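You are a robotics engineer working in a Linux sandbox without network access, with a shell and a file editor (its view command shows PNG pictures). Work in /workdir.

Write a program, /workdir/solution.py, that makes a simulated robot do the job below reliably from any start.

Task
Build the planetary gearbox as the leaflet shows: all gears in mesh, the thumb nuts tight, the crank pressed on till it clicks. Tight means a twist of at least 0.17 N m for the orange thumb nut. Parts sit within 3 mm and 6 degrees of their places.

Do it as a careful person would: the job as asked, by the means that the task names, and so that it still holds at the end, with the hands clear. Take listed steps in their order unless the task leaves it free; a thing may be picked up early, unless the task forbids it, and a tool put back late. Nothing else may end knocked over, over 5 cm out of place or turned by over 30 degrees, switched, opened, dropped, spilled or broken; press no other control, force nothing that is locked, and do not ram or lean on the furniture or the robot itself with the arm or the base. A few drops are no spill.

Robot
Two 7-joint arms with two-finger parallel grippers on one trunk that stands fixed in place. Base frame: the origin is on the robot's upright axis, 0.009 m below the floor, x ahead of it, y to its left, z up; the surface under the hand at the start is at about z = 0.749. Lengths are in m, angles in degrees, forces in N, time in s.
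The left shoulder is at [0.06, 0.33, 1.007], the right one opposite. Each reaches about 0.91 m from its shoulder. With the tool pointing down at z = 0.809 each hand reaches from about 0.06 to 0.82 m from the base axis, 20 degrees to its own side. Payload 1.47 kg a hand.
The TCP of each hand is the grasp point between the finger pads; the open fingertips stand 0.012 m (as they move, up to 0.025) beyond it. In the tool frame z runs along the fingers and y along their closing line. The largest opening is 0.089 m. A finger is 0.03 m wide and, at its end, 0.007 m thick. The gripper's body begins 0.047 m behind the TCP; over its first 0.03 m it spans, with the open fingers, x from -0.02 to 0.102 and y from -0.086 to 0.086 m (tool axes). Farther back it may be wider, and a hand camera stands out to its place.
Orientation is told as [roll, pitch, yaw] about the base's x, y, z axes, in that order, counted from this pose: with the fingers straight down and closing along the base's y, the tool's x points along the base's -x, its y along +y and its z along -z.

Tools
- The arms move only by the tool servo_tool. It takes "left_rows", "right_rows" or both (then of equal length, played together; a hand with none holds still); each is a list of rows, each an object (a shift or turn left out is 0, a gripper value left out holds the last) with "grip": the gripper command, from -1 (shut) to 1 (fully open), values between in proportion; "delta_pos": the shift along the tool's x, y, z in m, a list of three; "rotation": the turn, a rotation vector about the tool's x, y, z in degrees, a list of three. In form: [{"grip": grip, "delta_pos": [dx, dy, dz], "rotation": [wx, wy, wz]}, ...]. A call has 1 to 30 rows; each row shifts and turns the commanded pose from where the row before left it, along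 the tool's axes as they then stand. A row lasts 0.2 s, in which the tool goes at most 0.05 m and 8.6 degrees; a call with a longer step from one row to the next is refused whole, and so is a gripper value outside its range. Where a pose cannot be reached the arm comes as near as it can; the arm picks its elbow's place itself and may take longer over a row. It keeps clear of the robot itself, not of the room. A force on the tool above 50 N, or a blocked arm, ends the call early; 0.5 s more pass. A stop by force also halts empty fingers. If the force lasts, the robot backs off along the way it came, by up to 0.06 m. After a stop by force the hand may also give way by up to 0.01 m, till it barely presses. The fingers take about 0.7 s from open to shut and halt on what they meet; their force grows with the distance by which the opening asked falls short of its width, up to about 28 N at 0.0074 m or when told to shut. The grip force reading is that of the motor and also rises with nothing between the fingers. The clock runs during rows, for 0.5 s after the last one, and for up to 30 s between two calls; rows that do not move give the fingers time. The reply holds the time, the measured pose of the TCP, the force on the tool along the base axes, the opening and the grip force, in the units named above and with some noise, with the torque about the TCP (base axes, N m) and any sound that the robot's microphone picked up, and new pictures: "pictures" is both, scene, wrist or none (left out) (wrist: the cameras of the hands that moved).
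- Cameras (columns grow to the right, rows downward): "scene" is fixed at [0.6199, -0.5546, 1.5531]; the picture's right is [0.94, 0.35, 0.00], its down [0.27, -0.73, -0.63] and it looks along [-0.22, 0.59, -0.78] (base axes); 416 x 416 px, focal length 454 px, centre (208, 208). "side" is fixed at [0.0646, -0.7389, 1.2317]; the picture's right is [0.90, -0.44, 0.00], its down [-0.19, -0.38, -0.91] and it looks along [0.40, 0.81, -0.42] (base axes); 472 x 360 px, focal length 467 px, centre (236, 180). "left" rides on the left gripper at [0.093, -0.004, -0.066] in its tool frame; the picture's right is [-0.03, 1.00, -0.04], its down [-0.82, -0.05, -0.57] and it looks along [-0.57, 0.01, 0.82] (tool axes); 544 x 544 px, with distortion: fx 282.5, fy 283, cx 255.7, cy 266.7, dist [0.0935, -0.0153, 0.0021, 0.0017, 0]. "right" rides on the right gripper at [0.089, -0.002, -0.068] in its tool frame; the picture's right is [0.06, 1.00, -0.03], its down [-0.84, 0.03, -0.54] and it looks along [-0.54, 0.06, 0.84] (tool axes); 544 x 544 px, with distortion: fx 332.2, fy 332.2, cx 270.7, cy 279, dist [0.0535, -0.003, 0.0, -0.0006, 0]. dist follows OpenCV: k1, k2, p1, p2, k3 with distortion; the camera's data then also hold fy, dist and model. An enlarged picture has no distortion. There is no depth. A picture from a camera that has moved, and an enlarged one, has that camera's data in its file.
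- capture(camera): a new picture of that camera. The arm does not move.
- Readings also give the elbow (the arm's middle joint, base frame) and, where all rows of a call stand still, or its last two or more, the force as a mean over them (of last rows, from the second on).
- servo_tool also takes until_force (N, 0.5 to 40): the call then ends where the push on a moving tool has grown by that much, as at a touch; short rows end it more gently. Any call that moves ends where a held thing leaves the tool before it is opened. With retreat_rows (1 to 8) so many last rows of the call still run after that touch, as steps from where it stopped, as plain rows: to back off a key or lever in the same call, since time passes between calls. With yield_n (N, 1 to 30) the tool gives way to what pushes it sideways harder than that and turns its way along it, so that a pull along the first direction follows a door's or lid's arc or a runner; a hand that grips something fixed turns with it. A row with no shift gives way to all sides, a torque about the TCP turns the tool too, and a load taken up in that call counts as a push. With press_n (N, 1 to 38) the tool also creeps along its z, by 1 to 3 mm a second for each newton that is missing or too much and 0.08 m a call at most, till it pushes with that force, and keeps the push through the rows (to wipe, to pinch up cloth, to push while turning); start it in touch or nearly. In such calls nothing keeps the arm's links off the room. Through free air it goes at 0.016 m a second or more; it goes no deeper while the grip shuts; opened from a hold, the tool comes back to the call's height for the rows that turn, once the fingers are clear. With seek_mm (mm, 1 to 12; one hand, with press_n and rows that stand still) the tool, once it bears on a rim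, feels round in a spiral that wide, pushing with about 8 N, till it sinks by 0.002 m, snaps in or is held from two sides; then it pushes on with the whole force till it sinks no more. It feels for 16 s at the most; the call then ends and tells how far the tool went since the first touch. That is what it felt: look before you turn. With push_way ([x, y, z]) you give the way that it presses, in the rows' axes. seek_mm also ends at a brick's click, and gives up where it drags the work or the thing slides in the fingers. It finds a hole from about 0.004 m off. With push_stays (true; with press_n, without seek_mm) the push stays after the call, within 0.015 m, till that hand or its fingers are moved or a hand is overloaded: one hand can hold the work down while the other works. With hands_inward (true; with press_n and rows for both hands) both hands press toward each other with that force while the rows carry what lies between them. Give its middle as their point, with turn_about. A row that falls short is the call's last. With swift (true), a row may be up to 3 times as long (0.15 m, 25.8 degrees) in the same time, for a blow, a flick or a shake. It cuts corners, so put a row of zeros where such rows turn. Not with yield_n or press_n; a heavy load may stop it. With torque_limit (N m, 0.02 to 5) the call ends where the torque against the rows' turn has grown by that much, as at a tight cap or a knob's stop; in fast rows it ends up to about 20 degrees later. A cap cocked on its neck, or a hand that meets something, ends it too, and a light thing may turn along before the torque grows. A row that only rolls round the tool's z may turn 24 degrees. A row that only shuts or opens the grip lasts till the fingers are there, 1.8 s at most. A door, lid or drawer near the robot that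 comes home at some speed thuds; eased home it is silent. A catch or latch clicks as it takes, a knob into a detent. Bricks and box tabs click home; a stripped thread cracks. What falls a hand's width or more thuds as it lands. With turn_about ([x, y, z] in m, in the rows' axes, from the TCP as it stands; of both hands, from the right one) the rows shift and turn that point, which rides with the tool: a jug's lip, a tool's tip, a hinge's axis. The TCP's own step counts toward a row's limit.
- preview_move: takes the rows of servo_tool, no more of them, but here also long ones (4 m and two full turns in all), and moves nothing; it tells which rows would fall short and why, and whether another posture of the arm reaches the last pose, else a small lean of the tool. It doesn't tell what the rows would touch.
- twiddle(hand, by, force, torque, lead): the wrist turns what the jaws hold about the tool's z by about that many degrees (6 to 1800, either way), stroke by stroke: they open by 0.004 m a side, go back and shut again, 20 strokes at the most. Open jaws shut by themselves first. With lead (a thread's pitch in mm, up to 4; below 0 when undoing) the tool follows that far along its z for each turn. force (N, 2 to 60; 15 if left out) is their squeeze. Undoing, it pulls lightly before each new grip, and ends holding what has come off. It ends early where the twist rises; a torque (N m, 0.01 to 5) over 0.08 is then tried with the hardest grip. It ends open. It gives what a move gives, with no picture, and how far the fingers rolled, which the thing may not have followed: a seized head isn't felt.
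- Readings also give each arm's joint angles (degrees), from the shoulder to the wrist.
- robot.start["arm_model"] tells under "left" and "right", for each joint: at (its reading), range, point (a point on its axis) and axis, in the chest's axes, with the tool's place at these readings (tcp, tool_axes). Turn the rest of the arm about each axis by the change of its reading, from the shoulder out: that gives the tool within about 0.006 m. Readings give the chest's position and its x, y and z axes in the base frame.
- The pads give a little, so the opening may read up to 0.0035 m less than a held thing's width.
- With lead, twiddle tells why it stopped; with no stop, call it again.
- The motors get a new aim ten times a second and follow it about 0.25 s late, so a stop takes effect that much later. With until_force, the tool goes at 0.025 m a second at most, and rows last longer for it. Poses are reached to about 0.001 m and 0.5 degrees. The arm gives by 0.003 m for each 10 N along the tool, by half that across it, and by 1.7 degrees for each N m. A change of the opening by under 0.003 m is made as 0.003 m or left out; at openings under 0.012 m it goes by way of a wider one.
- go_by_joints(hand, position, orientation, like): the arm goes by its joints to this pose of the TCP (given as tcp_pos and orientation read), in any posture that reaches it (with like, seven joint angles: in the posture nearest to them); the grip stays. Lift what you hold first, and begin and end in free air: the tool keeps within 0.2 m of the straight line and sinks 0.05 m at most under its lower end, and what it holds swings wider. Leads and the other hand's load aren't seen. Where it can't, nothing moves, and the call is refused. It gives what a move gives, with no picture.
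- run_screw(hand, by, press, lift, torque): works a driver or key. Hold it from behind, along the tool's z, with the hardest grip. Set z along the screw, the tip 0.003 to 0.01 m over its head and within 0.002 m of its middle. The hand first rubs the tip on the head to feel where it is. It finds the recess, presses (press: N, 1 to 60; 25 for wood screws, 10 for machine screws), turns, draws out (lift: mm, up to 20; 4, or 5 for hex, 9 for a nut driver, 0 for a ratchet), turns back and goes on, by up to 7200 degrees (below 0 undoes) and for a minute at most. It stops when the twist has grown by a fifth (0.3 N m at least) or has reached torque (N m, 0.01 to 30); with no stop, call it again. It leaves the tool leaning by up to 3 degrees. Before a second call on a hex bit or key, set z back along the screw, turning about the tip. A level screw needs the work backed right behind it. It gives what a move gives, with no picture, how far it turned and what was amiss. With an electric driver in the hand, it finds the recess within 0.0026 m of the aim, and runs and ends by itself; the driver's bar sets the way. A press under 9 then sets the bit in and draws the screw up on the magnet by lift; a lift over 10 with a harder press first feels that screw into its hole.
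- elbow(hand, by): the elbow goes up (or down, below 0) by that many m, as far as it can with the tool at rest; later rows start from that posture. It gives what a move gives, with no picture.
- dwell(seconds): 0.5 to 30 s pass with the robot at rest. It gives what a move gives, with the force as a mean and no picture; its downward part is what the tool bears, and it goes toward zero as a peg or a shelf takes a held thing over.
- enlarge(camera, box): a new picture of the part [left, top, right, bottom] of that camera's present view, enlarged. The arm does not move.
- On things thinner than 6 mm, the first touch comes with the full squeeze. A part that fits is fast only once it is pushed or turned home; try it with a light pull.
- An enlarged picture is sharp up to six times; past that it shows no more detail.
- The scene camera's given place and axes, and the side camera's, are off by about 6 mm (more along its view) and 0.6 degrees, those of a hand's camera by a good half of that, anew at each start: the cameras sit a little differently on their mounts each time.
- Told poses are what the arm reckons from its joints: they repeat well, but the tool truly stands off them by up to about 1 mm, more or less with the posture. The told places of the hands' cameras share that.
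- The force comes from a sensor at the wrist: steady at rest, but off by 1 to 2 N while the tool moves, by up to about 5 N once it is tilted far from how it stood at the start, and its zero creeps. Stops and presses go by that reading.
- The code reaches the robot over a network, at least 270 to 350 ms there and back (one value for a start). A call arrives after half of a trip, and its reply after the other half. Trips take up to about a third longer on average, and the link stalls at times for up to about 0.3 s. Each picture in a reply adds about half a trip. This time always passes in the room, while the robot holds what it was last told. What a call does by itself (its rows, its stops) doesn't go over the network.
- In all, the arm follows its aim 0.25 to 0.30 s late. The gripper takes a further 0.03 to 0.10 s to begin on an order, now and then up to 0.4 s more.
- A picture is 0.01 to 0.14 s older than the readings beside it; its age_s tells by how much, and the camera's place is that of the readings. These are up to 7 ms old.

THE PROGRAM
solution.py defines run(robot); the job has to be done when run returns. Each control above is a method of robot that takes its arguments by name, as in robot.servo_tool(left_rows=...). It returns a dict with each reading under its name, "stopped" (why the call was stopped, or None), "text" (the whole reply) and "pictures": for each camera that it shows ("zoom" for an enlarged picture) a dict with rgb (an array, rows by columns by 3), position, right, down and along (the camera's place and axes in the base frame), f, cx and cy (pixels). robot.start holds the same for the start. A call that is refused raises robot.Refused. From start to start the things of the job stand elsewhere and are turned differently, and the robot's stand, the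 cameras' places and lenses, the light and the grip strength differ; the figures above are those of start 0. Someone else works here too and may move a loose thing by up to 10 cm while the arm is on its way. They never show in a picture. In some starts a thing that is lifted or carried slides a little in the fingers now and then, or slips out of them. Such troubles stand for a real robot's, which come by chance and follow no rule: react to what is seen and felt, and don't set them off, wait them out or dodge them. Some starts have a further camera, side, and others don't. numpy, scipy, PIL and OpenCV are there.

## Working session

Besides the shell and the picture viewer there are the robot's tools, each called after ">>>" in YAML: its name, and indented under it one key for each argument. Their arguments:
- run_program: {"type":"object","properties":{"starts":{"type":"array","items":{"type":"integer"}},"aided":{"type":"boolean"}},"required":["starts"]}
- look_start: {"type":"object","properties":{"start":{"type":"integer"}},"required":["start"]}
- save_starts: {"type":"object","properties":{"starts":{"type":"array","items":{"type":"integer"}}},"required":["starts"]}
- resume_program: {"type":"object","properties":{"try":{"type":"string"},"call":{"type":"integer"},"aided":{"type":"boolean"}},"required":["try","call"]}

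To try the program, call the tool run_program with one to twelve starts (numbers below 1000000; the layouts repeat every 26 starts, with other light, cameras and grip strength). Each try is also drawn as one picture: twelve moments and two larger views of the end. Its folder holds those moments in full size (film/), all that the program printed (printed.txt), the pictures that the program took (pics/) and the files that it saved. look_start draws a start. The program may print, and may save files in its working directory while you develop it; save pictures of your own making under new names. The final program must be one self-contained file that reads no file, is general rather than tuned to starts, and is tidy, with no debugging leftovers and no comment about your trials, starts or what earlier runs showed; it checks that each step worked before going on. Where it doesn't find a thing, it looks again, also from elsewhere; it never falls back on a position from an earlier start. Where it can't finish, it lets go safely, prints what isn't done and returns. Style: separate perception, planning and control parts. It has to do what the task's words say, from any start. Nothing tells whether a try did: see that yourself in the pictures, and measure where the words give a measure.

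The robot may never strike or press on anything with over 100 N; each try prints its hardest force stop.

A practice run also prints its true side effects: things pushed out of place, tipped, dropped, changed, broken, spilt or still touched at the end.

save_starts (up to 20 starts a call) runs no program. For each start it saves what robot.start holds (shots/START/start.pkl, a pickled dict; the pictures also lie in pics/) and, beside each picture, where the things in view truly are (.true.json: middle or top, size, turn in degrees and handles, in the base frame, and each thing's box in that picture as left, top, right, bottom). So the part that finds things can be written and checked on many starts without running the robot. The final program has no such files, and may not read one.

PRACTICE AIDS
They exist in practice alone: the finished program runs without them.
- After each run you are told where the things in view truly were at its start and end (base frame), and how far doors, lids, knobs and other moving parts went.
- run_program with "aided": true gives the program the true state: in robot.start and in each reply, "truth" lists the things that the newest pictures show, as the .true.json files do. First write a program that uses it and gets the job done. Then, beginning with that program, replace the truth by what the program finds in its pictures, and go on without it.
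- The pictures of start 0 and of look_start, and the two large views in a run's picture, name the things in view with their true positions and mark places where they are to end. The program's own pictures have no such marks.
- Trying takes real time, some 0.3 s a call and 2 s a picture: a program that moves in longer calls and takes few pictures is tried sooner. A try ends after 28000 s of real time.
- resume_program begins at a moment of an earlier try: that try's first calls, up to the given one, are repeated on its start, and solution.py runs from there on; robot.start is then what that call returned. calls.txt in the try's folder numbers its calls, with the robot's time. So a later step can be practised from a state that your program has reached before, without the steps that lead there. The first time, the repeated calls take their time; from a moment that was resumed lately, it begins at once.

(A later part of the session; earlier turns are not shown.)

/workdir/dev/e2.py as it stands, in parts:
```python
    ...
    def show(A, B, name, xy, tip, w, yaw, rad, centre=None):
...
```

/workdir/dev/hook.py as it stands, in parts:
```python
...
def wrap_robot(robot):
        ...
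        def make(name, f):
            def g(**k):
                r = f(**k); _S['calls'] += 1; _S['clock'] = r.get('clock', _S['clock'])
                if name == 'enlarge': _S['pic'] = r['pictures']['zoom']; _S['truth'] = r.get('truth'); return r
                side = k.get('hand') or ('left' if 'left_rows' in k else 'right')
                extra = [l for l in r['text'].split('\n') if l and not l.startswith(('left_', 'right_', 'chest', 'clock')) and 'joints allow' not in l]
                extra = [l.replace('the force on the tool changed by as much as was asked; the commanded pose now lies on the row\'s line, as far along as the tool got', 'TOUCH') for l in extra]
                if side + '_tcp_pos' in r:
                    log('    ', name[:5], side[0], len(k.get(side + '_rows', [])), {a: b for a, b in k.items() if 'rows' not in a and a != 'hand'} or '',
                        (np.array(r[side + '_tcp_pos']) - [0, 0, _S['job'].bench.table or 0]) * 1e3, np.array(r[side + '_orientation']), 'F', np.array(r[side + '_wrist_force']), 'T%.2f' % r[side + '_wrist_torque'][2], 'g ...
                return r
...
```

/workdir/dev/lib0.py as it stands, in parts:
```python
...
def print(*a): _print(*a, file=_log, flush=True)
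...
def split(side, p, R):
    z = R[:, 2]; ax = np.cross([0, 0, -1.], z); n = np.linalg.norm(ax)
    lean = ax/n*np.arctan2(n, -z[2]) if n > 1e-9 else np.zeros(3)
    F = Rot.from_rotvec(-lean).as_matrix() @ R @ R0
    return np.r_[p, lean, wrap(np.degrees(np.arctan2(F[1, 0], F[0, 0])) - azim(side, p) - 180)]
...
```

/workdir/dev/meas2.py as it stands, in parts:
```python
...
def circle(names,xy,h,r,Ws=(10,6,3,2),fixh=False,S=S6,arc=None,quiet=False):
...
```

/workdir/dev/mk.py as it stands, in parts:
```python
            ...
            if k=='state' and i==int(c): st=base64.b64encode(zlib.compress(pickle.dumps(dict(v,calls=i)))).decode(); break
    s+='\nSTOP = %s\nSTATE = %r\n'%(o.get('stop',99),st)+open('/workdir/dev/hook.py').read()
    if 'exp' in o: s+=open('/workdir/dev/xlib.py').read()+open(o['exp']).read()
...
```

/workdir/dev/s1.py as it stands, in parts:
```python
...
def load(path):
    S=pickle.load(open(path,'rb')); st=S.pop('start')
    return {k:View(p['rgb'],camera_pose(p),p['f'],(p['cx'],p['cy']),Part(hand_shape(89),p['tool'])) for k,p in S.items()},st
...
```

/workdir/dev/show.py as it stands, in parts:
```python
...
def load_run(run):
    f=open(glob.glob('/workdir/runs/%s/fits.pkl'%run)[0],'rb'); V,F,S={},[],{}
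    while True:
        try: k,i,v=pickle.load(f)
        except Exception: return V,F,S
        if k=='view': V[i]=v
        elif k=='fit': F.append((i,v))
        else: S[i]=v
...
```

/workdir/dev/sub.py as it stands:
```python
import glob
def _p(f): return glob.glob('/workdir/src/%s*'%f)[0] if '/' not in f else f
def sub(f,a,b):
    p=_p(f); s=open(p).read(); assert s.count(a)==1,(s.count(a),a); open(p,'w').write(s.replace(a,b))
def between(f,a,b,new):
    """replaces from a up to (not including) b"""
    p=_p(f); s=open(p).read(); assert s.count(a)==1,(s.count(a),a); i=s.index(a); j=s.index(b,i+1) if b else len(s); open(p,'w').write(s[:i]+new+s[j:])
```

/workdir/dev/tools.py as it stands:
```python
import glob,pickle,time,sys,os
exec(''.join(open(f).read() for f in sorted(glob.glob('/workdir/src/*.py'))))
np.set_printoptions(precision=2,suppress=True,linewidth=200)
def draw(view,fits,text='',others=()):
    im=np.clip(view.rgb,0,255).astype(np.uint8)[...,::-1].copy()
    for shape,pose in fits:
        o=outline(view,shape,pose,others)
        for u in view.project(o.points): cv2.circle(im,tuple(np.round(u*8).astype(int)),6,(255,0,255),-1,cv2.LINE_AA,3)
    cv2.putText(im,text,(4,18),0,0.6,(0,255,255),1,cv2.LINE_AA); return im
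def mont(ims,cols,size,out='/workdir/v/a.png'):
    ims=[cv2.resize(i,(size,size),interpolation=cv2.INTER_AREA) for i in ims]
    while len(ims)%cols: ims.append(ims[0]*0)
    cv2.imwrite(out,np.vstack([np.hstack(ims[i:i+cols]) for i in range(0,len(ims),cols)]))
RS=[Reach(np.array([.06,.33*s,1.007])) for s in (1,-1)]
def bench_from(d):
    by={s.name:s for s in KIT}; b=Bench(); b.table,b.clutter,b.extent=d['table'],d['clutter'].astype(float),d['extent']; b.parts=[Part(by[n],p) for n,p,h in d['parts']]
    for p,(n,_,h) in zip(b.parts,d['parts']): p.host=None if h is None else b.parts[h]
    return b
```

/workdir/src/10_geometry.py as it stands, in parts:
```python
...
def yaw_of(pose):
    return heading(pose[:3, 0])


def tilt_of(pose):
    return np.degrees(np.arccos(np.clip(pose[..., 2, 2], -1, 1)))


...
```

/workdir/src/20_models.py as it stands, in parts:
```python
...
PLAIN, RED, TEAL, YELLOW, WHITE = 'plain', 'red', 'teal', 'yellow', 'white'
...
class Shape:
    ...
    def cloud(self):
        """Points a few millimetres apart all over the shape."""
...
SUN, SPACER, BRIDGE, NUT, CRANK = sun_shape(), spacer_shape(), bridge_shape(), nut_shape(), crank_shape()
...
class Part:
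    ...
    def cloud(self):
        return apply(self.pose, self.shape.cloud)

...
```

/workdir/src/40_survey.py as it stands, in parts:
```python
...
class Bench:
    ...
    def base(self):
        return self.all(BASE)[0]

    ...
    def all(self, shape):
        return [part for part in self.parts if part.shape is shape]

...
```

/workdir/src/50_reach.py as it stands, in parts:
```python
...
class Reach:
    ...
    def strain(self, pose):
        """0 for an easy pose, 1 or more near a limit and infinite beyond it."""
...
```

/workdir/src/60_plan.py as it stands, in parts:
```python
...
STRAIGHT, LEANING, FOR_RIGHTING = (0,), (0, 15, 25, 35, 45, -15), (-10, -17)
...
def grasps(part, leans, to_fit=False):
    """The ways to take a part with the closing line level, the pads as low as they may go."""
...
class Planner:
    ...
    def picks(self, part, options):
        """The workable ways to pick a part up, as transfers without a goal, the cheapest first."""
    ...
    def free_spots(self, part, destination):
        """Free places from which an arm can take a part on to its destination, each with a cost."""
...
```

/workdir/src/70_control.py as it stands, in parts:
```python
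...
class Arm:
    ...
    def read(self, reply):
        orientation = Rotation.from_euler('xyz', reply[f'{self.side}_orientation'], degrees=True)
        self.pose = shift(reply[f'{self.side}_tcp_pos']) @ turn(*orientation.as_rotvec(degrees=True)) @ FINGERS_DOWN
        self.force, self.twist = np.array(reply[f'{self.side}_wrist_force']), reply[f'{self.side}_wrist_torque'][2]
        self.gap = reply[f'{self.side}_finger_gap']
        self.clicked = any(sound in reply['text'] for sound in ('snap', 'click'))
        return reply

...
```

```bash
cd /workdir && for s in 0 2 4 5 7; do echo $s $(grep "fit .* bridge" runs/030_start$s/log.txt | awk -F/ '$1>440' | sed -E 's/^([0-9]+).* y(-?[0-9]+)\.[0-9] t.*/\2/' | uniq); done; W=330 dev/L 030_1 279 300 | grep -v "FIND_\|PLACE\|FETCH\|CHECK"; W=200 dev/L 030_8 140 182 | grep -v "FIND_\|PLACE\|FETCH\|CHECK"
```

```text
0 132 129 -116 123 -119 120
2 115 -126 113 112 111 -131
4 -11 -12 -11 100 -19 95
5 17 16 133 13 14 13 12
7 4 5 115 -4 -3 -4
279 fit [277, 279] planet gear (640.3 -123.9 25.4 y29.8 t0.6) d [0.5 0.1 0.5] dy-0.1 s0.80
279 SEATED planet gear [0.2 0. -0.7] t0.6
280 PICK planet gear(720.4 186.1 0.0 y11.3 t0.0) T(L c1.0 open32 goal(586.3 -92.3 26.1 y-0.2 t0.0)) (720.4 186.1 0.0 y11.3 t0.0)
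280 PARK right
281 r 19 [299.3 -500.4 378.7] [0. 0.3 -149.8] F [-0.1 0.1 0.3] g24.5
282 l 14 [695.7 220.5 108.6] [-0.1 0. 116.2] F [-0.1 -0.3 -0.2] g26.9
283 fit planet gear (720.4 186.2 0.0 y11.3 t0.0) d [0. 0.1 0.] dy0.1 s0.92
284 l 1 [695.6 219.3 108.2] [-0.1 0. 116.2] F [0.4 -0.3 -0.3] g31.8
285 l 3 [719.9 185. 65.] [-0.1 0. 116.1] F [-0.4 0.1 -0.3] g31.8
286 l 5 uf4 [719.7 185.9 42.7] [-0.1 0. 116.2] F [-0.4 -0.2 0.] g31.8
287 l 1 [719.7 185.8 43.2] [-0.1 0. 116.2] F [-0.4 -0.3 0.4] g17.1
288 fit planet gear (719.9 186.3 0.1 y11.3 t0.6) d [0.2 0.4 0.1] dy0.1 s0.97
288 INSERT seat:planet gear[586.3 -92.3 26.1] -0.2088
289 l 9 [614.6 -32. 124.9] [-0.3 0.5 107.2] F [-0.2 0. -0.2] g17.1 left hand out of reach, approached as far as the arm can: row 8 (row 8: joint 1 at its end (1 is at the shoulder); short by 0.03 m and 1.0 degrees)
289 SETBACK the arm stopped on its way
289 SET_DOWN
290 l 7 [719.4 185.9 71.9] [-0.4 0.3 116.2] F [0.3 -0.6 -0.2] g17.1
291 l 13 uf3 [720. 186.3 43.5] [-0.4 0.3 116.2] F [0. -0.6 2.4] g17.1
291 LET_GO 0.0070
292 l 1 [719.9 186.6 42.1] [-0.4 0.3 116.2] F [0.1 -0.3 0.] g23.4
292 PICK planet gear(720.3 186.4 0.0 y11.3 t0.0) T(L c1.0 open32 goal(586.3 -92.3 26.1 y-0.2 t0.0)) (720.3 186.4 0.0 y11.3 t0.0)
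293 l 3 [696.2 220.9 107.8] [-0.3 0. 116.3] F [0. -0.2 -0.2] g23.4
294 fit planet gear (720.4 186.5 0.0 y11.3 t0.0) d [0.1 0.1 0.] dy0.0 s0.93
295 l 1 [695.7 221. 107.6] [-0.2 -0.1 116.3] F [-0.2 0. -0.1] g31.5
296 l 3 [719.9 186.5 64.1] [-0.2 -0.1 116.3] F [0.1 -0.5 -0.4] g31.5
297 l 5 uf4 [720.1 187.3 42.] [-0.1 -0.1 116.3] F [-0.2 -0.1 0.1] g31.5
298 l 1 [720.1 187.2 42.3] [-0.2 -0.1 116.3] F [0. -0.2 0.3] g17.1
299 fit planet gear (720.9 187.0 0.1 y11.2 t0.6) d [0.4 0.3 0.1] dy-0.1 s0.98
299 INSERT seat:planet gear[586.3 -92.3 26.1] -0.2088
300 l 9 [614.8 -32.5 122.9] [-0.4 0.5 107.5] F [-0.1 0.2 -0.9] g17.1 left hand out of reach, approached as far as the arm can: row 8 (row 8: joint 1 at its end (1 is at the shoulder); short by 0.028 m and 1.0 degrees)
300 SETBACK the arm stopped on its way
300 SET_DOWN
140 l 26 [299.5 500. 372.3] [0.1 0.3 150.1] F [0.1 -0.5 -0.3] g15.7
141 r 14 [344.9 -21. 93.8] [-0.4 -0.4 -77.3] F [0.1 0.2 0.5] g89.0
142 fit planet carrier (345.8 4.4 0.1 y42.7 t0.0) d [0.1 0.5 0.1] dy0.0 s0.99
143 r 1 [345.4 -21.2 94.1] [-0.3 -0.3 -77.4] F [0. 0.1 0.3] g33.9
144 r 2 [352.3 -28. 58.4] [-0.1 0.2 -77.4] F [-0.1 0. 0.4] g33.9
145 r 7 uf4 [352. -28.2 26.2] [-0.1 0.2 -77.4] F [0.1 0. 0.8] g33.9
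146 r 1 [352. -28.3 26.3] [-0.1 0.2 -77.4] F [0. 0.2 0.5] g19.8
147 fit planet carrier (344.9 4.2 0.6 y41.8 t0.2) d [0.2 -0. 0.4] dy-0.8 s0.99
147 INSERT seat:planet carrier[597.8 -65.1 15.3] 56.8364
148 r 11 [612. -94.4 120.2] [-0.1 -0.3 -62.2] F [0.2 0.4 0.] g19.8
149 fit planet carrier (597.5 -65.8 94.1 y57.0 t0.3) d [0.7 -0.8 -0.2] dy0.1 s1.00
150 fit gearbox base (598.7 -63.7 0.1 y56.8 t0.0) d [0.8 1.4 0.1] dy-0.0 s0.63
151 fit pin (598.6 -64.3 26.0 y0.0 t0.0) d [-0. -0.6 0.] dy0.0 s0.94
152 r 12 uf5 [613.5 -93.5 69.2] [-0.1 -0.3 -62.2] F [0. 0.2 0.] g19.8
153 r 26 uf2.2 [614. -93.9 41.7] [-0.1 -0.2 -62.2] F [0. -0.1 0.7] g19.8 @26: TOUCH
153 SUNK 0.7
153 LET_GO
154 r 1 [614. -93.9 41.8] [-0.1 -0.2 -62.7] F [0.2 0.4 0.4] g26.9
154 INSPECT planet carrier(598.7 -64.5 15.9 y57.0 t0.2)
156 r 3 [607.3 -89.5 112.7] [-0.1 0.1 -62.6] F [0.1 0.4 0.4] g26.9
157 fit [155, 157] planet carrier (598.5 -64.0 15.9 y57.2 t0.4) d [0.1 -0.2 -0.] dy0.2 s0.90
157 SEATED planet carrier [-0.2 0.3 0.6] t0.4
158 PICK bearing(385.9 -433.5 -0.0 y8.6 t0.0) T(R c1.1 open36 goal(617.9 -33.7 24.6 y12.2 t0.0)) (385.9 -433.5 -0.0 y8.6 t0.0)
159 r 13 [348.1 -478.8 100.9] [0.1 0.1 -126.5] F [0.1 0.1 0.4] g26.9
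160 fit bearing (384.4 -432.8 0.0 y8.8 t0.0) d [-1.5 0.7 0.] dy-0.0 s0.98
161 r 1 [346.8 -478.7 101.] [0. 0.1 -126.5] F [-0.4 0.1 0.3] g35.8
162 r 3 [384.1 -432.4 47.5] [0.1 0.1 -126.5] F [0.3 -0.4 0.9] g35.8
163 r 5 uf4 [384.1 -432.7 26.7] [0. 0.1 -126.5] F [0.2 -0.1 0.1] g35.8
164 r 1 [384.2 -432.8 26.9] [0.1 0.1 -126.5] F [0.1 -0.2 0.2] g0.0
165 r 1 [384.2 -432.8 26.9] [0.1 0.1 -126.5] F [0.3 -0.1 0.1] g35.8
165 SETBACK the bearing is not between the fingers as planned
165 PICK bearing(346.3 178.1 -0.0 y-12.0 t0.0) T(R c1.2 open36 goal(617.9 -33.7 24.6 y-32.8 t0.0)) (346.3 178.1 -0.0 y-12.0 t0.0)
166 r 16 [330. 120.4 101.1] [-0.1 -0.2 -102.1] F [0.3 -0.5 -0.2] g35.8
167 fit bearing (346.1 178.3 0.0 y-13.5 t0.0) d [-0.2 0.2 0.] dy-0.0 s1.00
168 r 3 [345. 178.1 46.4] [-0.1 0. -102.] F [0.7 0.3 0.2] g35.8
169 r 5 uf4 [346.1 177.9 27.] [-0.1 0. -102.] F [0. -0.2 0.2] g35.8
170 r 1 [346. 177.9 27.2] [-0.1 0. -102.] F [0. -0.3 0.6] g22.1
171 fit bearing (345.8 178.1 0.4 y-12.4 t0.1) d [-0.3 -0.2 0.4] dy-0.0 s0.96
171 INSERT seat:bearing[617.9 -33.7 24.6] -32.7581
172 r 11 [617.9 -34.4 121.5] [0.1 -0.1 -122.2] F [0.3 0.1 0.5] g22.1
173 fit bearing (618.1 -34.2 94.9 y-33.2 t0.5) d [0.1 -0.1 -0.] dy0.0 s0.96
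174 fit gearbox base (597.8 -64.2 0.0 y57.0 t0.0) d [-0.7 -0.2 -0.1] dy0.2 s0.63
174 fit planet carrier (598.4 -64.3 15.3 y57.2 t0.0) d [0.6 -0.2 0.] dy-0.2 s0.96
175 fit planet carrier (598.3 -64.4 15.3 y57.2 t0.0) d [-0.1 -0. 0.] dy-0.0 s0.99
176 r 13 uf5 [617.4 -34.7 64.8] [0. 0.5 -121.8] F [-0.2 -0.1 0.5] g21.8
177 r 14 uf2.2 [617.5 -34.4 58.] [0. 0.5 -121.8] F [0.2 0.1 0.3] g0.0 @6: the held thing left the tool
178 r 8 uf2.2 [617.5 -34.1 55.3] [0. 0.5 -121.8] F [0.2 0.3 1.] g0.0 @4: TOUCH
179 r 6 uf2.2 [617.6 -34. 55.3] [0. 0.5 -121.8] F [0.4 0.3 1.] g0.0 @3: TOUCH
179 SUNK 4.1
180 r 9 [617.8 -33.9 121.5] [0. 0.5 -121.7] F [0. 0. 0.] g0.0
180 SETBACK the bearing does not go in
180 SEARCH
181 r 4 [615.5 21. 205.] [-0.1 0. -91.9] F [-0.5 0.4 0.2] g0.0
```

```bash
cd /workdir && W=200 dev/L 030_2 763 822 "SHIFT|PICK|fit .*crank|SETB|LET"; echo; W=220 dev/L 030_7 100 330 "SHIFT|DRAW|SETB"; W=260 dev/L 030_7 700 772 "SHIFT|PICK|fit |SETB|LET|reach|@" | head -40; python3 dev/show.py 030_start2 777-781 030_start7 701-717 030_start3 280-284 030_start4 830-836
```

```text
777 SHIFT_PART crank(504.7 685.1 9.7 y74.0 t82.0) T(L c1.9 open70 goal(546.6 652.9 2.5 y123.4 t15.0))
777 PICK crank(504.7 685.1 9.7 y74.0 t82.0) T(L c1.9 open70 goal(546.6 652.9 2.5 y123.4 t15.0)) (546.6 652.9 2.5 y123.4 t15.0)
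780 fit crank (505.1 685.6 9.8 y61.0 t82.2) d [0.4 0.5 0.1] dy-13.0 s0.07
780 fit crank (525.6 674.6 9.2 y-167.8 t79.0) d [20.9 -10.5 -0.5] dy118.2 s0.19
780 SETBACK the crank is not where it was
822 SETBACK no crank can be got at

293 SHIFT_PART planet gear(864.1 294.2 -0.0 y5.9 t0.0) T(L c2.5 open54 goal(720.0 300.0 0.0 y5.9 t0.0))
323 SHIFT_PART sun gear(764.9 105.4 0.0 y24.3 t0.0) T(L c2.2 open54 goal(720.0 230.0 0.0 y24.3 t0.0))
703 fit [701, 703] thumb nut (536.6 17.1 70.1 y13.1 t0.2) d [-0.1 0. 0.] dy0.3 s0.98
704 fit bridge (581.0 83.5 56.2 y-4.4 t0.0) d [4.7 7.2 0.] dy0.1 s0.92
704 SETBACK the thumb nut is not home
704 SHIFT_PART thumb nut(536.6 17.1 70.1 y13.1 t0.2) T(L c1.8 open38 goal(420.0 -70.0 0.0 y13.1 t0.0))
704 PICK thumb nut(536.6 17.1 70.1 y13.1 t0.2) T(L c1.8 open38 goal(420.0 -70.0 0.0 y13.1 t0.0)) (420.0 -70.0 0.0 y13.1 t0.0)
707 fit thumb nut (537.0 18.5 70.1 y13.8 t0.2) d [0.4 1.3 -0.] dy0.7 s1.00
712 fit thumb nut (536.8 19.5 69.1 y14.2 t0.3) d [0.2 0.8 -1.] dy0.5 s0.92
714 LET_GO 0.0070
715 PICK thumb nut(420.7 -77.2 0.0 y12.7 t0.0) T(L c0.8 open38 goal(541.0 24.9 65.3 y25.7 t0.0)) (420.7 -77.2 0.0 y12.7 t0.0)
717 fit thumb nut (427.1 -70.6 0.0 y13.9 t0.0) d [6.3 6.7 0.] dy1.2 s0.17
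717 fit thumb nut (426.9 -69.5 0.0 y29.6 t0.0) d [6.1 7.7 0.] dy-13.1 s0.26
717 SETBACK the thumb nut is not where it was
721 fit thumb nut (449.3 -69.1 12.5 y25.2 t0.0) d [-8.7 -4.6 12.5] dy-4.8 s0.22
721 fit thumb nut (448.8 -73.3 16.3 y-121.0 t89.3) d [-9.2 -15.3 4.1] dy-1.0 s0.53
721 fit thumb nut (446.9 -71.1 21.4 y-7.6 t7.2) d [-11.1 -6.6 8.4] dy7.4 s0.28
722 fit thumb nut (369.7 -113.8 1.6 y-2.0 t0.0) d [-5.8 3.2 1.6] dy-2.0 s0.20
722 fit thumb nut (394.2 -102.7 18.1 y-56.2 t86.6) d [18.7 7.8 6.] dy3.8 s0.29
722 fit thumb nut (372.2 -121.4 16.4 y-11.6 t8.0) d [-3.3 -4.4 3.4] dy3.4 s0.31
723 fit thumb nut (437.9 -38.0 -3.0 y9.1 t0.0) d [24.9 -5. -3.] dy9.1 s0.44
723 fit thumb nut (422.5 -17.5 15.9 y-79.8 t88.1) d [9.5 9. 3.8] dy10.2 s0.45
723 fit thumb nut (436.3 -38.3 10.5 y9.2 t8.7) d [23.3 -5.3 -2.5] dy-5.8 s0.60
723 SHIFT_PART thumb nut(436.3 -38.3 10.5 y9.2 t8.7) T(L c6.3 open38 goal(415.6 -55.5 14.8 y0.2 t75.6))
723 PICK thumb nut(436.3 -38.3 10.5 y9.2 t8.7) T(L c6.3 open38 goal(415.6 -55.5 14.8 y0.2 t75.6)) (415.6 -55.5 14.8 y0.2 t75.6)
726 fit thumb nut (444.6 -31.1 10.5 y-57.8 t8.9) d [8.3 7.3 -0.] dy-7.0 s0.16
726 fit thumb nut (450.2 -35.8 10.5 y-3.3 t8.1) d [13.8 2.5 0.] dy-12.5 s0.22
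726 SETBACK the thumb nut is not where it was
729 fit thumb nut (529.4 -15.7 -6.4 y15.0 t0.0) d [-0.6 -9.7 -6.4] dy15.0 s0.22
729 fit thumb nut (524.5 -20.8 5.5 y129.3 t82.9) d [-5.5 -21.3 -6.7] dy9.3 s0.34
729 fit thumb nut (529.5 -14.5 11.4 y-14.3 t11.3) d [-0.5 -8.5 -1.6] dy0.7 s0.35
730 fit thumb nut (372.6 -61.1 5.0 y-2.0 t0.0) d [-2.9 -1.1 5.] dy-2.0 s0.23
730 fit thumb nut (375.3 -58.1 6.5 y131.6 t87.7) d [-0.2 -4.6 -5.7] dy11.6 s0.35
730 fit thumb nut (369.8 -61.3 17.5 y-10.0 t9.9) d [-5.7 -1.3 4.5] dy5.0 s0.26
731 fit thumb nut (440.8 9.6 -1.2 y7.8 t0.0) d [-0.7 0.6 -1.2] dy7.8 s0.49
731 fit thumb nut (445.7 1.6 10.0 y-148.9 t87.1) d [4.2 -13.9 -2.2] dy1.1 s0.66
731 fit thumb nut (439.8 10.3 11.7 y6.5 t6.4) d [-1.7 1.3 -1.3] dy-8.5 s0.70
731 SHIFT_PART thumb nut(439.8 10.3 11.7 y6.5 t6.4) T(R c6.6 open38 goal(376.4 104.9 15.1 y-40.1 t73.4))
731 PICK thumb nut(439.8 10.3 11.7 y6.5 t6.4) T(R c6.6 open38 goal(376.4 104.9 15.1 y-40.1 t73.4)) (376.4 104.9 15.1 y-40.1 t73.4)
734 fit thumb nut (448.0 11.9 11.7 y31.9 t5.9) d [8.2 1.6 0.] dy-4.5 s0.17
734 fit thumb nut (432.9 -5.2 11.7 y14.6 t5.8) d [-6.9 -15.5 0.] dy8.1 s0.30
734 SETBACK the thumb nut is not where it was
```

View /workdir/v/a.png

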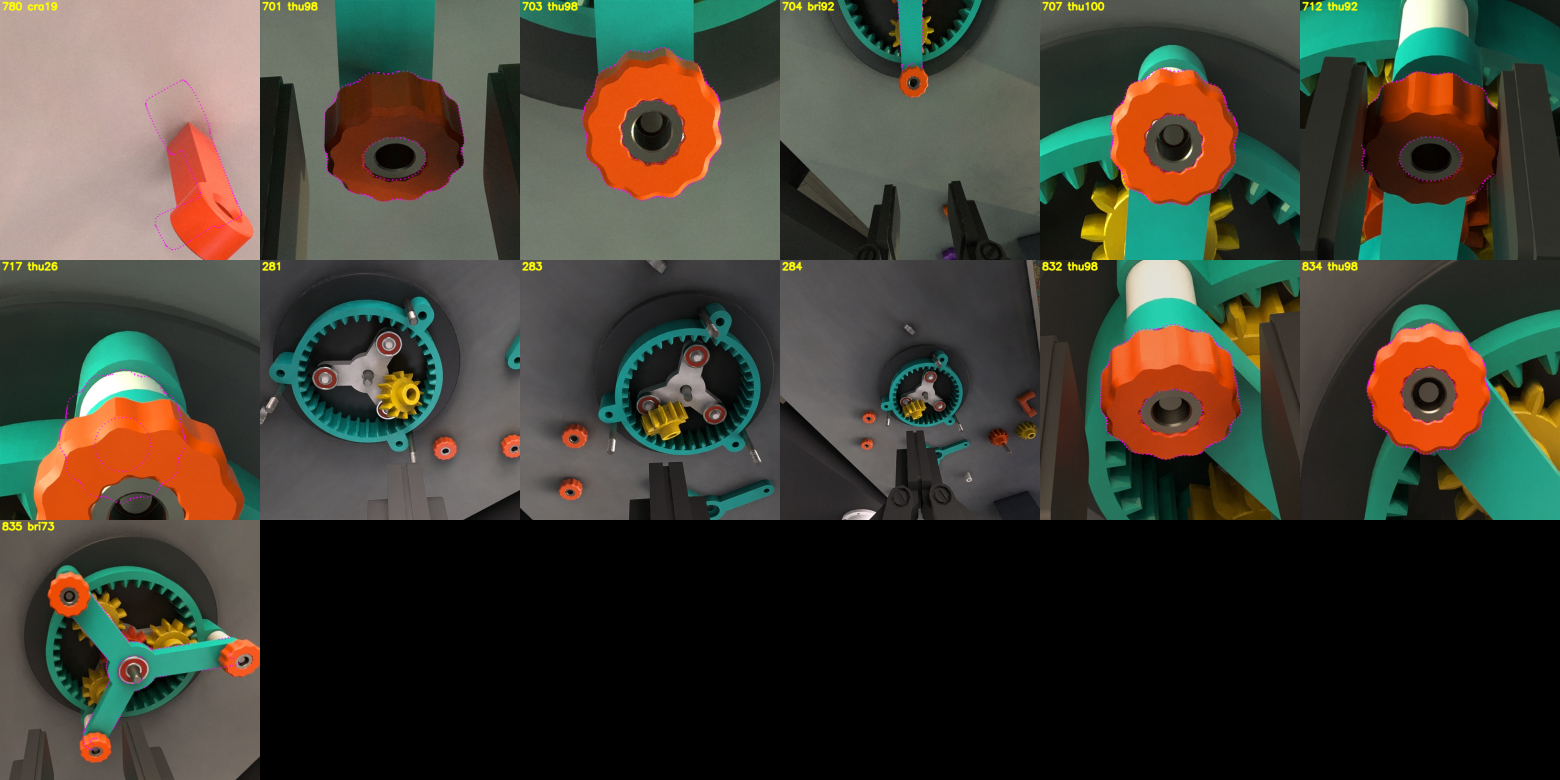

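```bash
cd /workdir && cat dev/p1.py; python3 - <<'E'
import json,glob,numpy as np,pickle
P=[]
for s in range(100):
    seen={}
    for f in glob.glob('/workdir/shots/%d/pics/*.true.json'%s):
        t=json.load(open(f)); t=t if isinstance(t,list) else [v for v in t.values() if isinstance(v,list)][0]
        for x in t: seen[(x['name'],tuple(x.get('centre',())))]=x
    for (n,c),x in seen.items():
        if c and any(k in n for k in ('gear','bearing','spacer','nut','crank','bridge','carrier')): P.append((s,n,*c))
A=np.array([p[2:] for p in P]); print(A.min(0),A.max(0))
print([(p[0],p[1][:8],p[2],p[3]) for p in P if abs(p[3])>.62 or p[2]>.93 or p[2]<.22])
d=pickle.load(open('/workdir/shots/1/start.pkl','rb'))['arm_model']['left']
for k in d: print(k,np.round(d[k],3).tolist())
E
```

```text
exec(open('/workdir/dev/tools.py').read())
import json
NAMES={'gearbox base':BASE,'red bearing':BEARING,'planet carrier':CARRIER,'ring gear':RING,'planet gear':PLANET,'sun gear':SUN,'three-armed bridge':BRIDGE,'white spacer':SPACER}
def truth(s):
    T={}
    for f in glob.glob(f'/workdir/shots/{s}/pics/*.true.json'):
        for t in json.load(open(f))['things']: T[(t['name'],*t['centre'])]=t
    return list(T.values())
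def true_pose(t):
    sh=NAMES[t['name']]; best=None
    for off in ({BASE:[90],CARRIER:[0],RING:[0],BRIDGE:[90]}.get(sh,[0])):
        c=apply(turn(z=off),sh.corners); mid=(c.max(0)+c.min(0))/2*[1,1,0]*(sh is not BASE)
        return level([*t['centre'][:2],t['foot_top_z'][0]],t['yaw'])@shift(-mid)@turn(z=off)
def bench_of(s):
    b=Bench(); T=truth(s); b.table=min(t['foot_top_z'][0] for t in T)
    b.parts=[Part(NAMES[t['name']],true_pose(t)) for t in T]; b.extent=ConvexHull(np.vstack([p.cloud for p in b.parts])[:,:2]).equations; return b
RS=[Reach(np.array([.06,y,1.007])) for y in (.33,-.33)]
if __name__=='__main__':
  t=time.time(); print({s.name:len(s.cloud) for s in KIT},time.time()-t)
  for s in map(int,sys.argv[1:]):
    b=bench_of(s); P=Planner(b,RS); B=b.base.pose; out=[]; t=time.time()
    for sh,z,st in ((CARRIER,14,120),(RING,13,120),(BRIDGE,55,120),(BEARING,13,15),(PLANET,24,30),(SPACER,60,15),(SUN,60,30)):
        for p in b.all(sh):
            goals=[B@level([.071*(sh is SPACER),0,z*MM],a) for a in range(0,360,st)]
            f=P.fitting(p,goals); tag='%s%.1f'%('LR'[RS.index(f.reach)],f.cost) if f else None
            if not f:
                f=P.relay(p,place_of(goals[0])); tag='rel%s%d/%.1f'%('LR'[RS.index(f.reach)],round(lean_of(p.pose@f.grasp.tool)),f.cost) if f else 'NONE'
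            if tag[0] not in 'LR' or f.cost>3: out.append(sh.name[:8]+':'+tag)
    print(s,'%.1fs'%(time.time()-t),' '.join(out))
[ 0.24  -0.599  0.734] [1.063 0.565 0.787]
[(16, 'red bear', 0.941, 0.118), (16, 'planet g', 1.04, 0.418), (33, 'planet g', 1.063, 0.257), (33, 'sun gear', 0.963, 0.069), (42, 'red bear', 0.941, 0.118), (42, 'planet g', 1.04, 0.418), (68, 'red bear', 0.941, 0.118), (68, 'planet g', 1.04, 0.418), (94, 'red bear', 0.941, 0.118), (94, 'planet g', 1.04, 0.418)]
at [29.42, -6.18, 0.08, 110.5, 0.0, 75.66, -150.49]
range [[-175.0, 175.0], [-116.0, 118.0], [-175.0, 175.0], [-3.0, 181.0], [-175.0, 175.0], [-95.0, 178.0], [-175.0, 175.0]]
point [[0.06, 0.33, 0.0], [0.06, 0.33, 0.0], [0.032, 0.346, 0.291], [0.078, 0.32, 0.297], [0.384, 0.147, 0.287], [0.384, 0.147, 0.287], [0.45, 0.11, 0.19]]
axis [[0.0, 0.0, -1.0], [0.491, 0.871, 0.0], [0.094, -0.053, -0.994], [0.492, 0.87, 0.0], [-0.843, 0.477, 0.247], [0.492, 0.87, 0.0], [-0.0, 0.0, 1.0]]Traceback (most recent call last):
  File "<stdin>", line 13, in <module>
    return _wrapfunc(a, 'round', decimals=decimals, out=out)
    return _wrapit(obj, method, *args, **kwds)
    result = getattr(arr, method)(*args, **kwds)
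numpy._core._exceptions._UFuncOutputCastingError: Cannot cast ufunc 'multiply' output from dtype('float64') to dtype('bool') with casting rule 'same_kind'
```

```bash
cd /workdir && python3 - <<'E'
exec(open('/workdir/dev/sub.py').read())
sub('/workdir/dev/hook.py',"""(r[side + '_finger_gap'] * 1e3), *extra)""","""(r[side + '_finger_gap'] * 1e3), *extra, 'J', *np.round(r[side + '_joint angles']).astype(int))""")
sub('/workdir/dev/L',"s/servo //;","s/servo //; s/ J [-0-9 ]+$//;")
E
cat > solution.py <<'E'
import numpy as np
def run(robot):
    def p(t,r): print(t,r.get('clock'),r.get('left_tcp_pos'),r.get('left_joint angles'),r.get('left_elbow'),[l for l in r['text'].split('\n') if l and not l.startswith(('left_','right_','chest','clock'))])
    r=robot.start; p('start',r)
    r=robot.servo_tool(left_rows=[{'delta_pos':[0,0,-0.04]}]*3); p('up',r)
    q=np.array(r['left_joint angles']); like=[33,-q[1] if abs(q[0])>100 else q[1],0,q[3],0,q[5],q[6]]
    r=robot.go_by_joints(hand='left',position=list(r['left_tcp_pos']),orientation=list(r['left_orientation']),like=[float(x) for x in like]); p('joints',r)
E
```

```text
(no output)
```

>>> resume_program:
  try: "030_start1"
  call: 289

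```text
start 1: the program crashed; ended at 492 s after 2 calls; force stops 0; side effects: pg planet is still touched; picture: runs/031_start1/film.png
truly, at the start (base frame, m): gearbox base middle [0.605, -0.124, 0.779], turned -91.0 degrees; red bearing middle [0.432, -0.039, 0.745], turned -72.0 degrees; red bearing middle [0.468, -0.128, 0.745], turned -9.0 degrees; red bearing middle [0.793, -0.15, 0.745], turned 159.0 degrees; red bearing middle [0.497, -0.268, 0.745], turned -10.0 degrees; red bearing middle [0.433, -0.093, 0.745], turned 83.0 degrees; planet carrier middle [0.717, 0.058, 0.751], turned -149.0 degrees; ring gear middle [0.456, 0.123, 0.753], turned 154.0 degrees; planet gear middle [0.72, 0.186, 0.754], turned -49.0 degrees; planet gear middle [0.797, -0.233, 0.754], turned 70.0 degrees; planet gear middle [0.585, 0.059, 0.754], turned -94.0 degrees; sun gear middle [0.653, -0.441, 0.769], turned 177.0 degrees; three-armed bridge middle [0.615, -0.295, 0.746], turned -95.0 degrees; white spacer middle [0.621, 0.147, 0.75], turned 10.0 degrees; white spacer middle [0.462, -0.485, 0.75], turned 162.0 degrees; white spacer middle [0.478, -0.356, 0.75], turned 179.0 degrees
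truly, at the end (base frame, m): gearbox base middle [0.605, -0.124, 0.779], turned -91.0 degrees; red bearing middle [0.641, -0.124, 0.769], turned -69.0 degrees; red bearing middle [0.587, -0.155, 0.769], turned -37.0 degrees; red bearing middle [0.793, -0.15, 0.745], turned 159.0 degrees; red bearing middle [0.605, -0.124, 0.759], turned -14.0 degrees; red bearing middle [0.587, -0.093, 0.769], turned 85.0 degrees; planet carrier middle [0.6, -0.116, 0.766], turned 119.0 degrees; ring gear middle [0.6, -0.131, 0.767], turned 150.0 degrees; planet gear middle [0.616, -0.031, 0.845], turned -57.0 degrees; planet gear middle [0.797, -0.233, 0.754], turned 70.0 degrees; planet gear middle [0.641, -0.125, 0.779], turned -90.0 degrees; sun gear middle [0.653, -0.441, 0.769], turned 177.0 degrees; three-armed bridge middle [0.615, -0.295, 0.746], turned -95.0 degrees; white spacer middle [0.621, 0.147, 0.75], turned 10.0 degrees; white spacer middle [0.462, -0.485, 0.75], turned 162.0 degrees; white spacer middle [0.478, -0.356, 0.75], turned 179.0 degrees
start 490.2 [0.6148, -0.0319, 0.8664] [175.4, -78.9, -88.6, 66.0, -80.5, 95.3, -10.8] [0.3512, 0.3011, 1.065] ['left hand out of reach, approached as far as the arm can: row 8 (row 8: joint 1 at its end (1 is at the shoulder); short by 0.03 m and 1.0 degrees)', "left joints allow a turn about the tool's z of: [160.0, -180.0]"]
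up 491.4 [0.6149, -0.0301, 0.8758] [175.3, -78.0, -88.2, 65.6, -79.9, 95.9, -10.6] [0.3498, 0.301, 1.069] ['left hand out of reach, approached as far as the arm can: row 1 (row 1: joint 1 at its end (1 is at the shoulder); short by 0.03 m and 0.0 degrees)', "left joints allow a turn about the tool's z of: [160.0, -180.0]"]
Traceback (most recent call last):
  File "solution.py", line 7, in run
    r=robot.go_by_joints(hand='left',position=list(r['left_tcp_pos']),orientation=list(r['left_orientation']),like=[float(x) for x in like]); p('joints',r)
Refused: it found no way there; nothing moved
```

```bash
cd /workdir && cat > dev/st.py <<'E'
exec(open('/workdir/dev/show.py').read().split("if __name__")[0])
def state(run,call=None):
    V,F,S=load_run(run); d=S[call or max(S)]; b=bench_from(d); return b,Planner(b,RS),V,F
def plot(b,extra=(),out='/workdir/v/a.png',k=700):
    im=np.full((int(1.05*k),int(1.8*k),3),255,np.uint8); px=lambda p:(int((0.9-p[1])*k),int((1.2-p[0])*k))
    for p in b.clutter[np.argsort(b.clutter[:,2])]: c=int(max(0,220-(p[2]-b.table)*1200)); cv2.circle(im,px(p),4,(c,c,c),-1)
    for q in b.parts:
        for p in q.cloud[::3]: cv2.circle(im,px(p),1,{RED:(0,0,255),TEAL:(160,160,0),YELLOW:(0,190,220),WHITE:(255,150,150),PLAIN:(60,60,60)}[q.shape.tint],-1)
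    for p in extra: cv2.circle(im,px(p),3,(0,200,0),-1)
    cv2.imwrite(out,im); return im
E
python3 - <<'E'
exec(open('/workdir/dev/st.py').read())
b,P,V,F=state('030_start4'); c=b.all(CRANK)[0]; print(c.middle,yaw_of(c.pose),tilt_of(c.pose),c.pose[:3,2])
for name,l in (('right',FOR_RIGHTING),('lean',LEANING)):
    g=list(grasps(c,l)); print(name,len(g),len(P.picks(c,g)),[round(min(r.strain(c.pose@x.tool) for x in g),1) for r in RS if g])
sp=[s for s,_ in P.free_spots(c,b.base.middle+[0,0,.03])]; print(len(sp)); plot(b,sp,k=500)
E
```

```text
[0.58 0.03 0.75] 169.0168658397441 89.89196077077362 [0.19 0.98 0.  ]
right 58 0 [np.float64(0.0), np.float64(0.0)]
lean 140 0 [np.float64(0.0), np.float64(0.0)]
64
```

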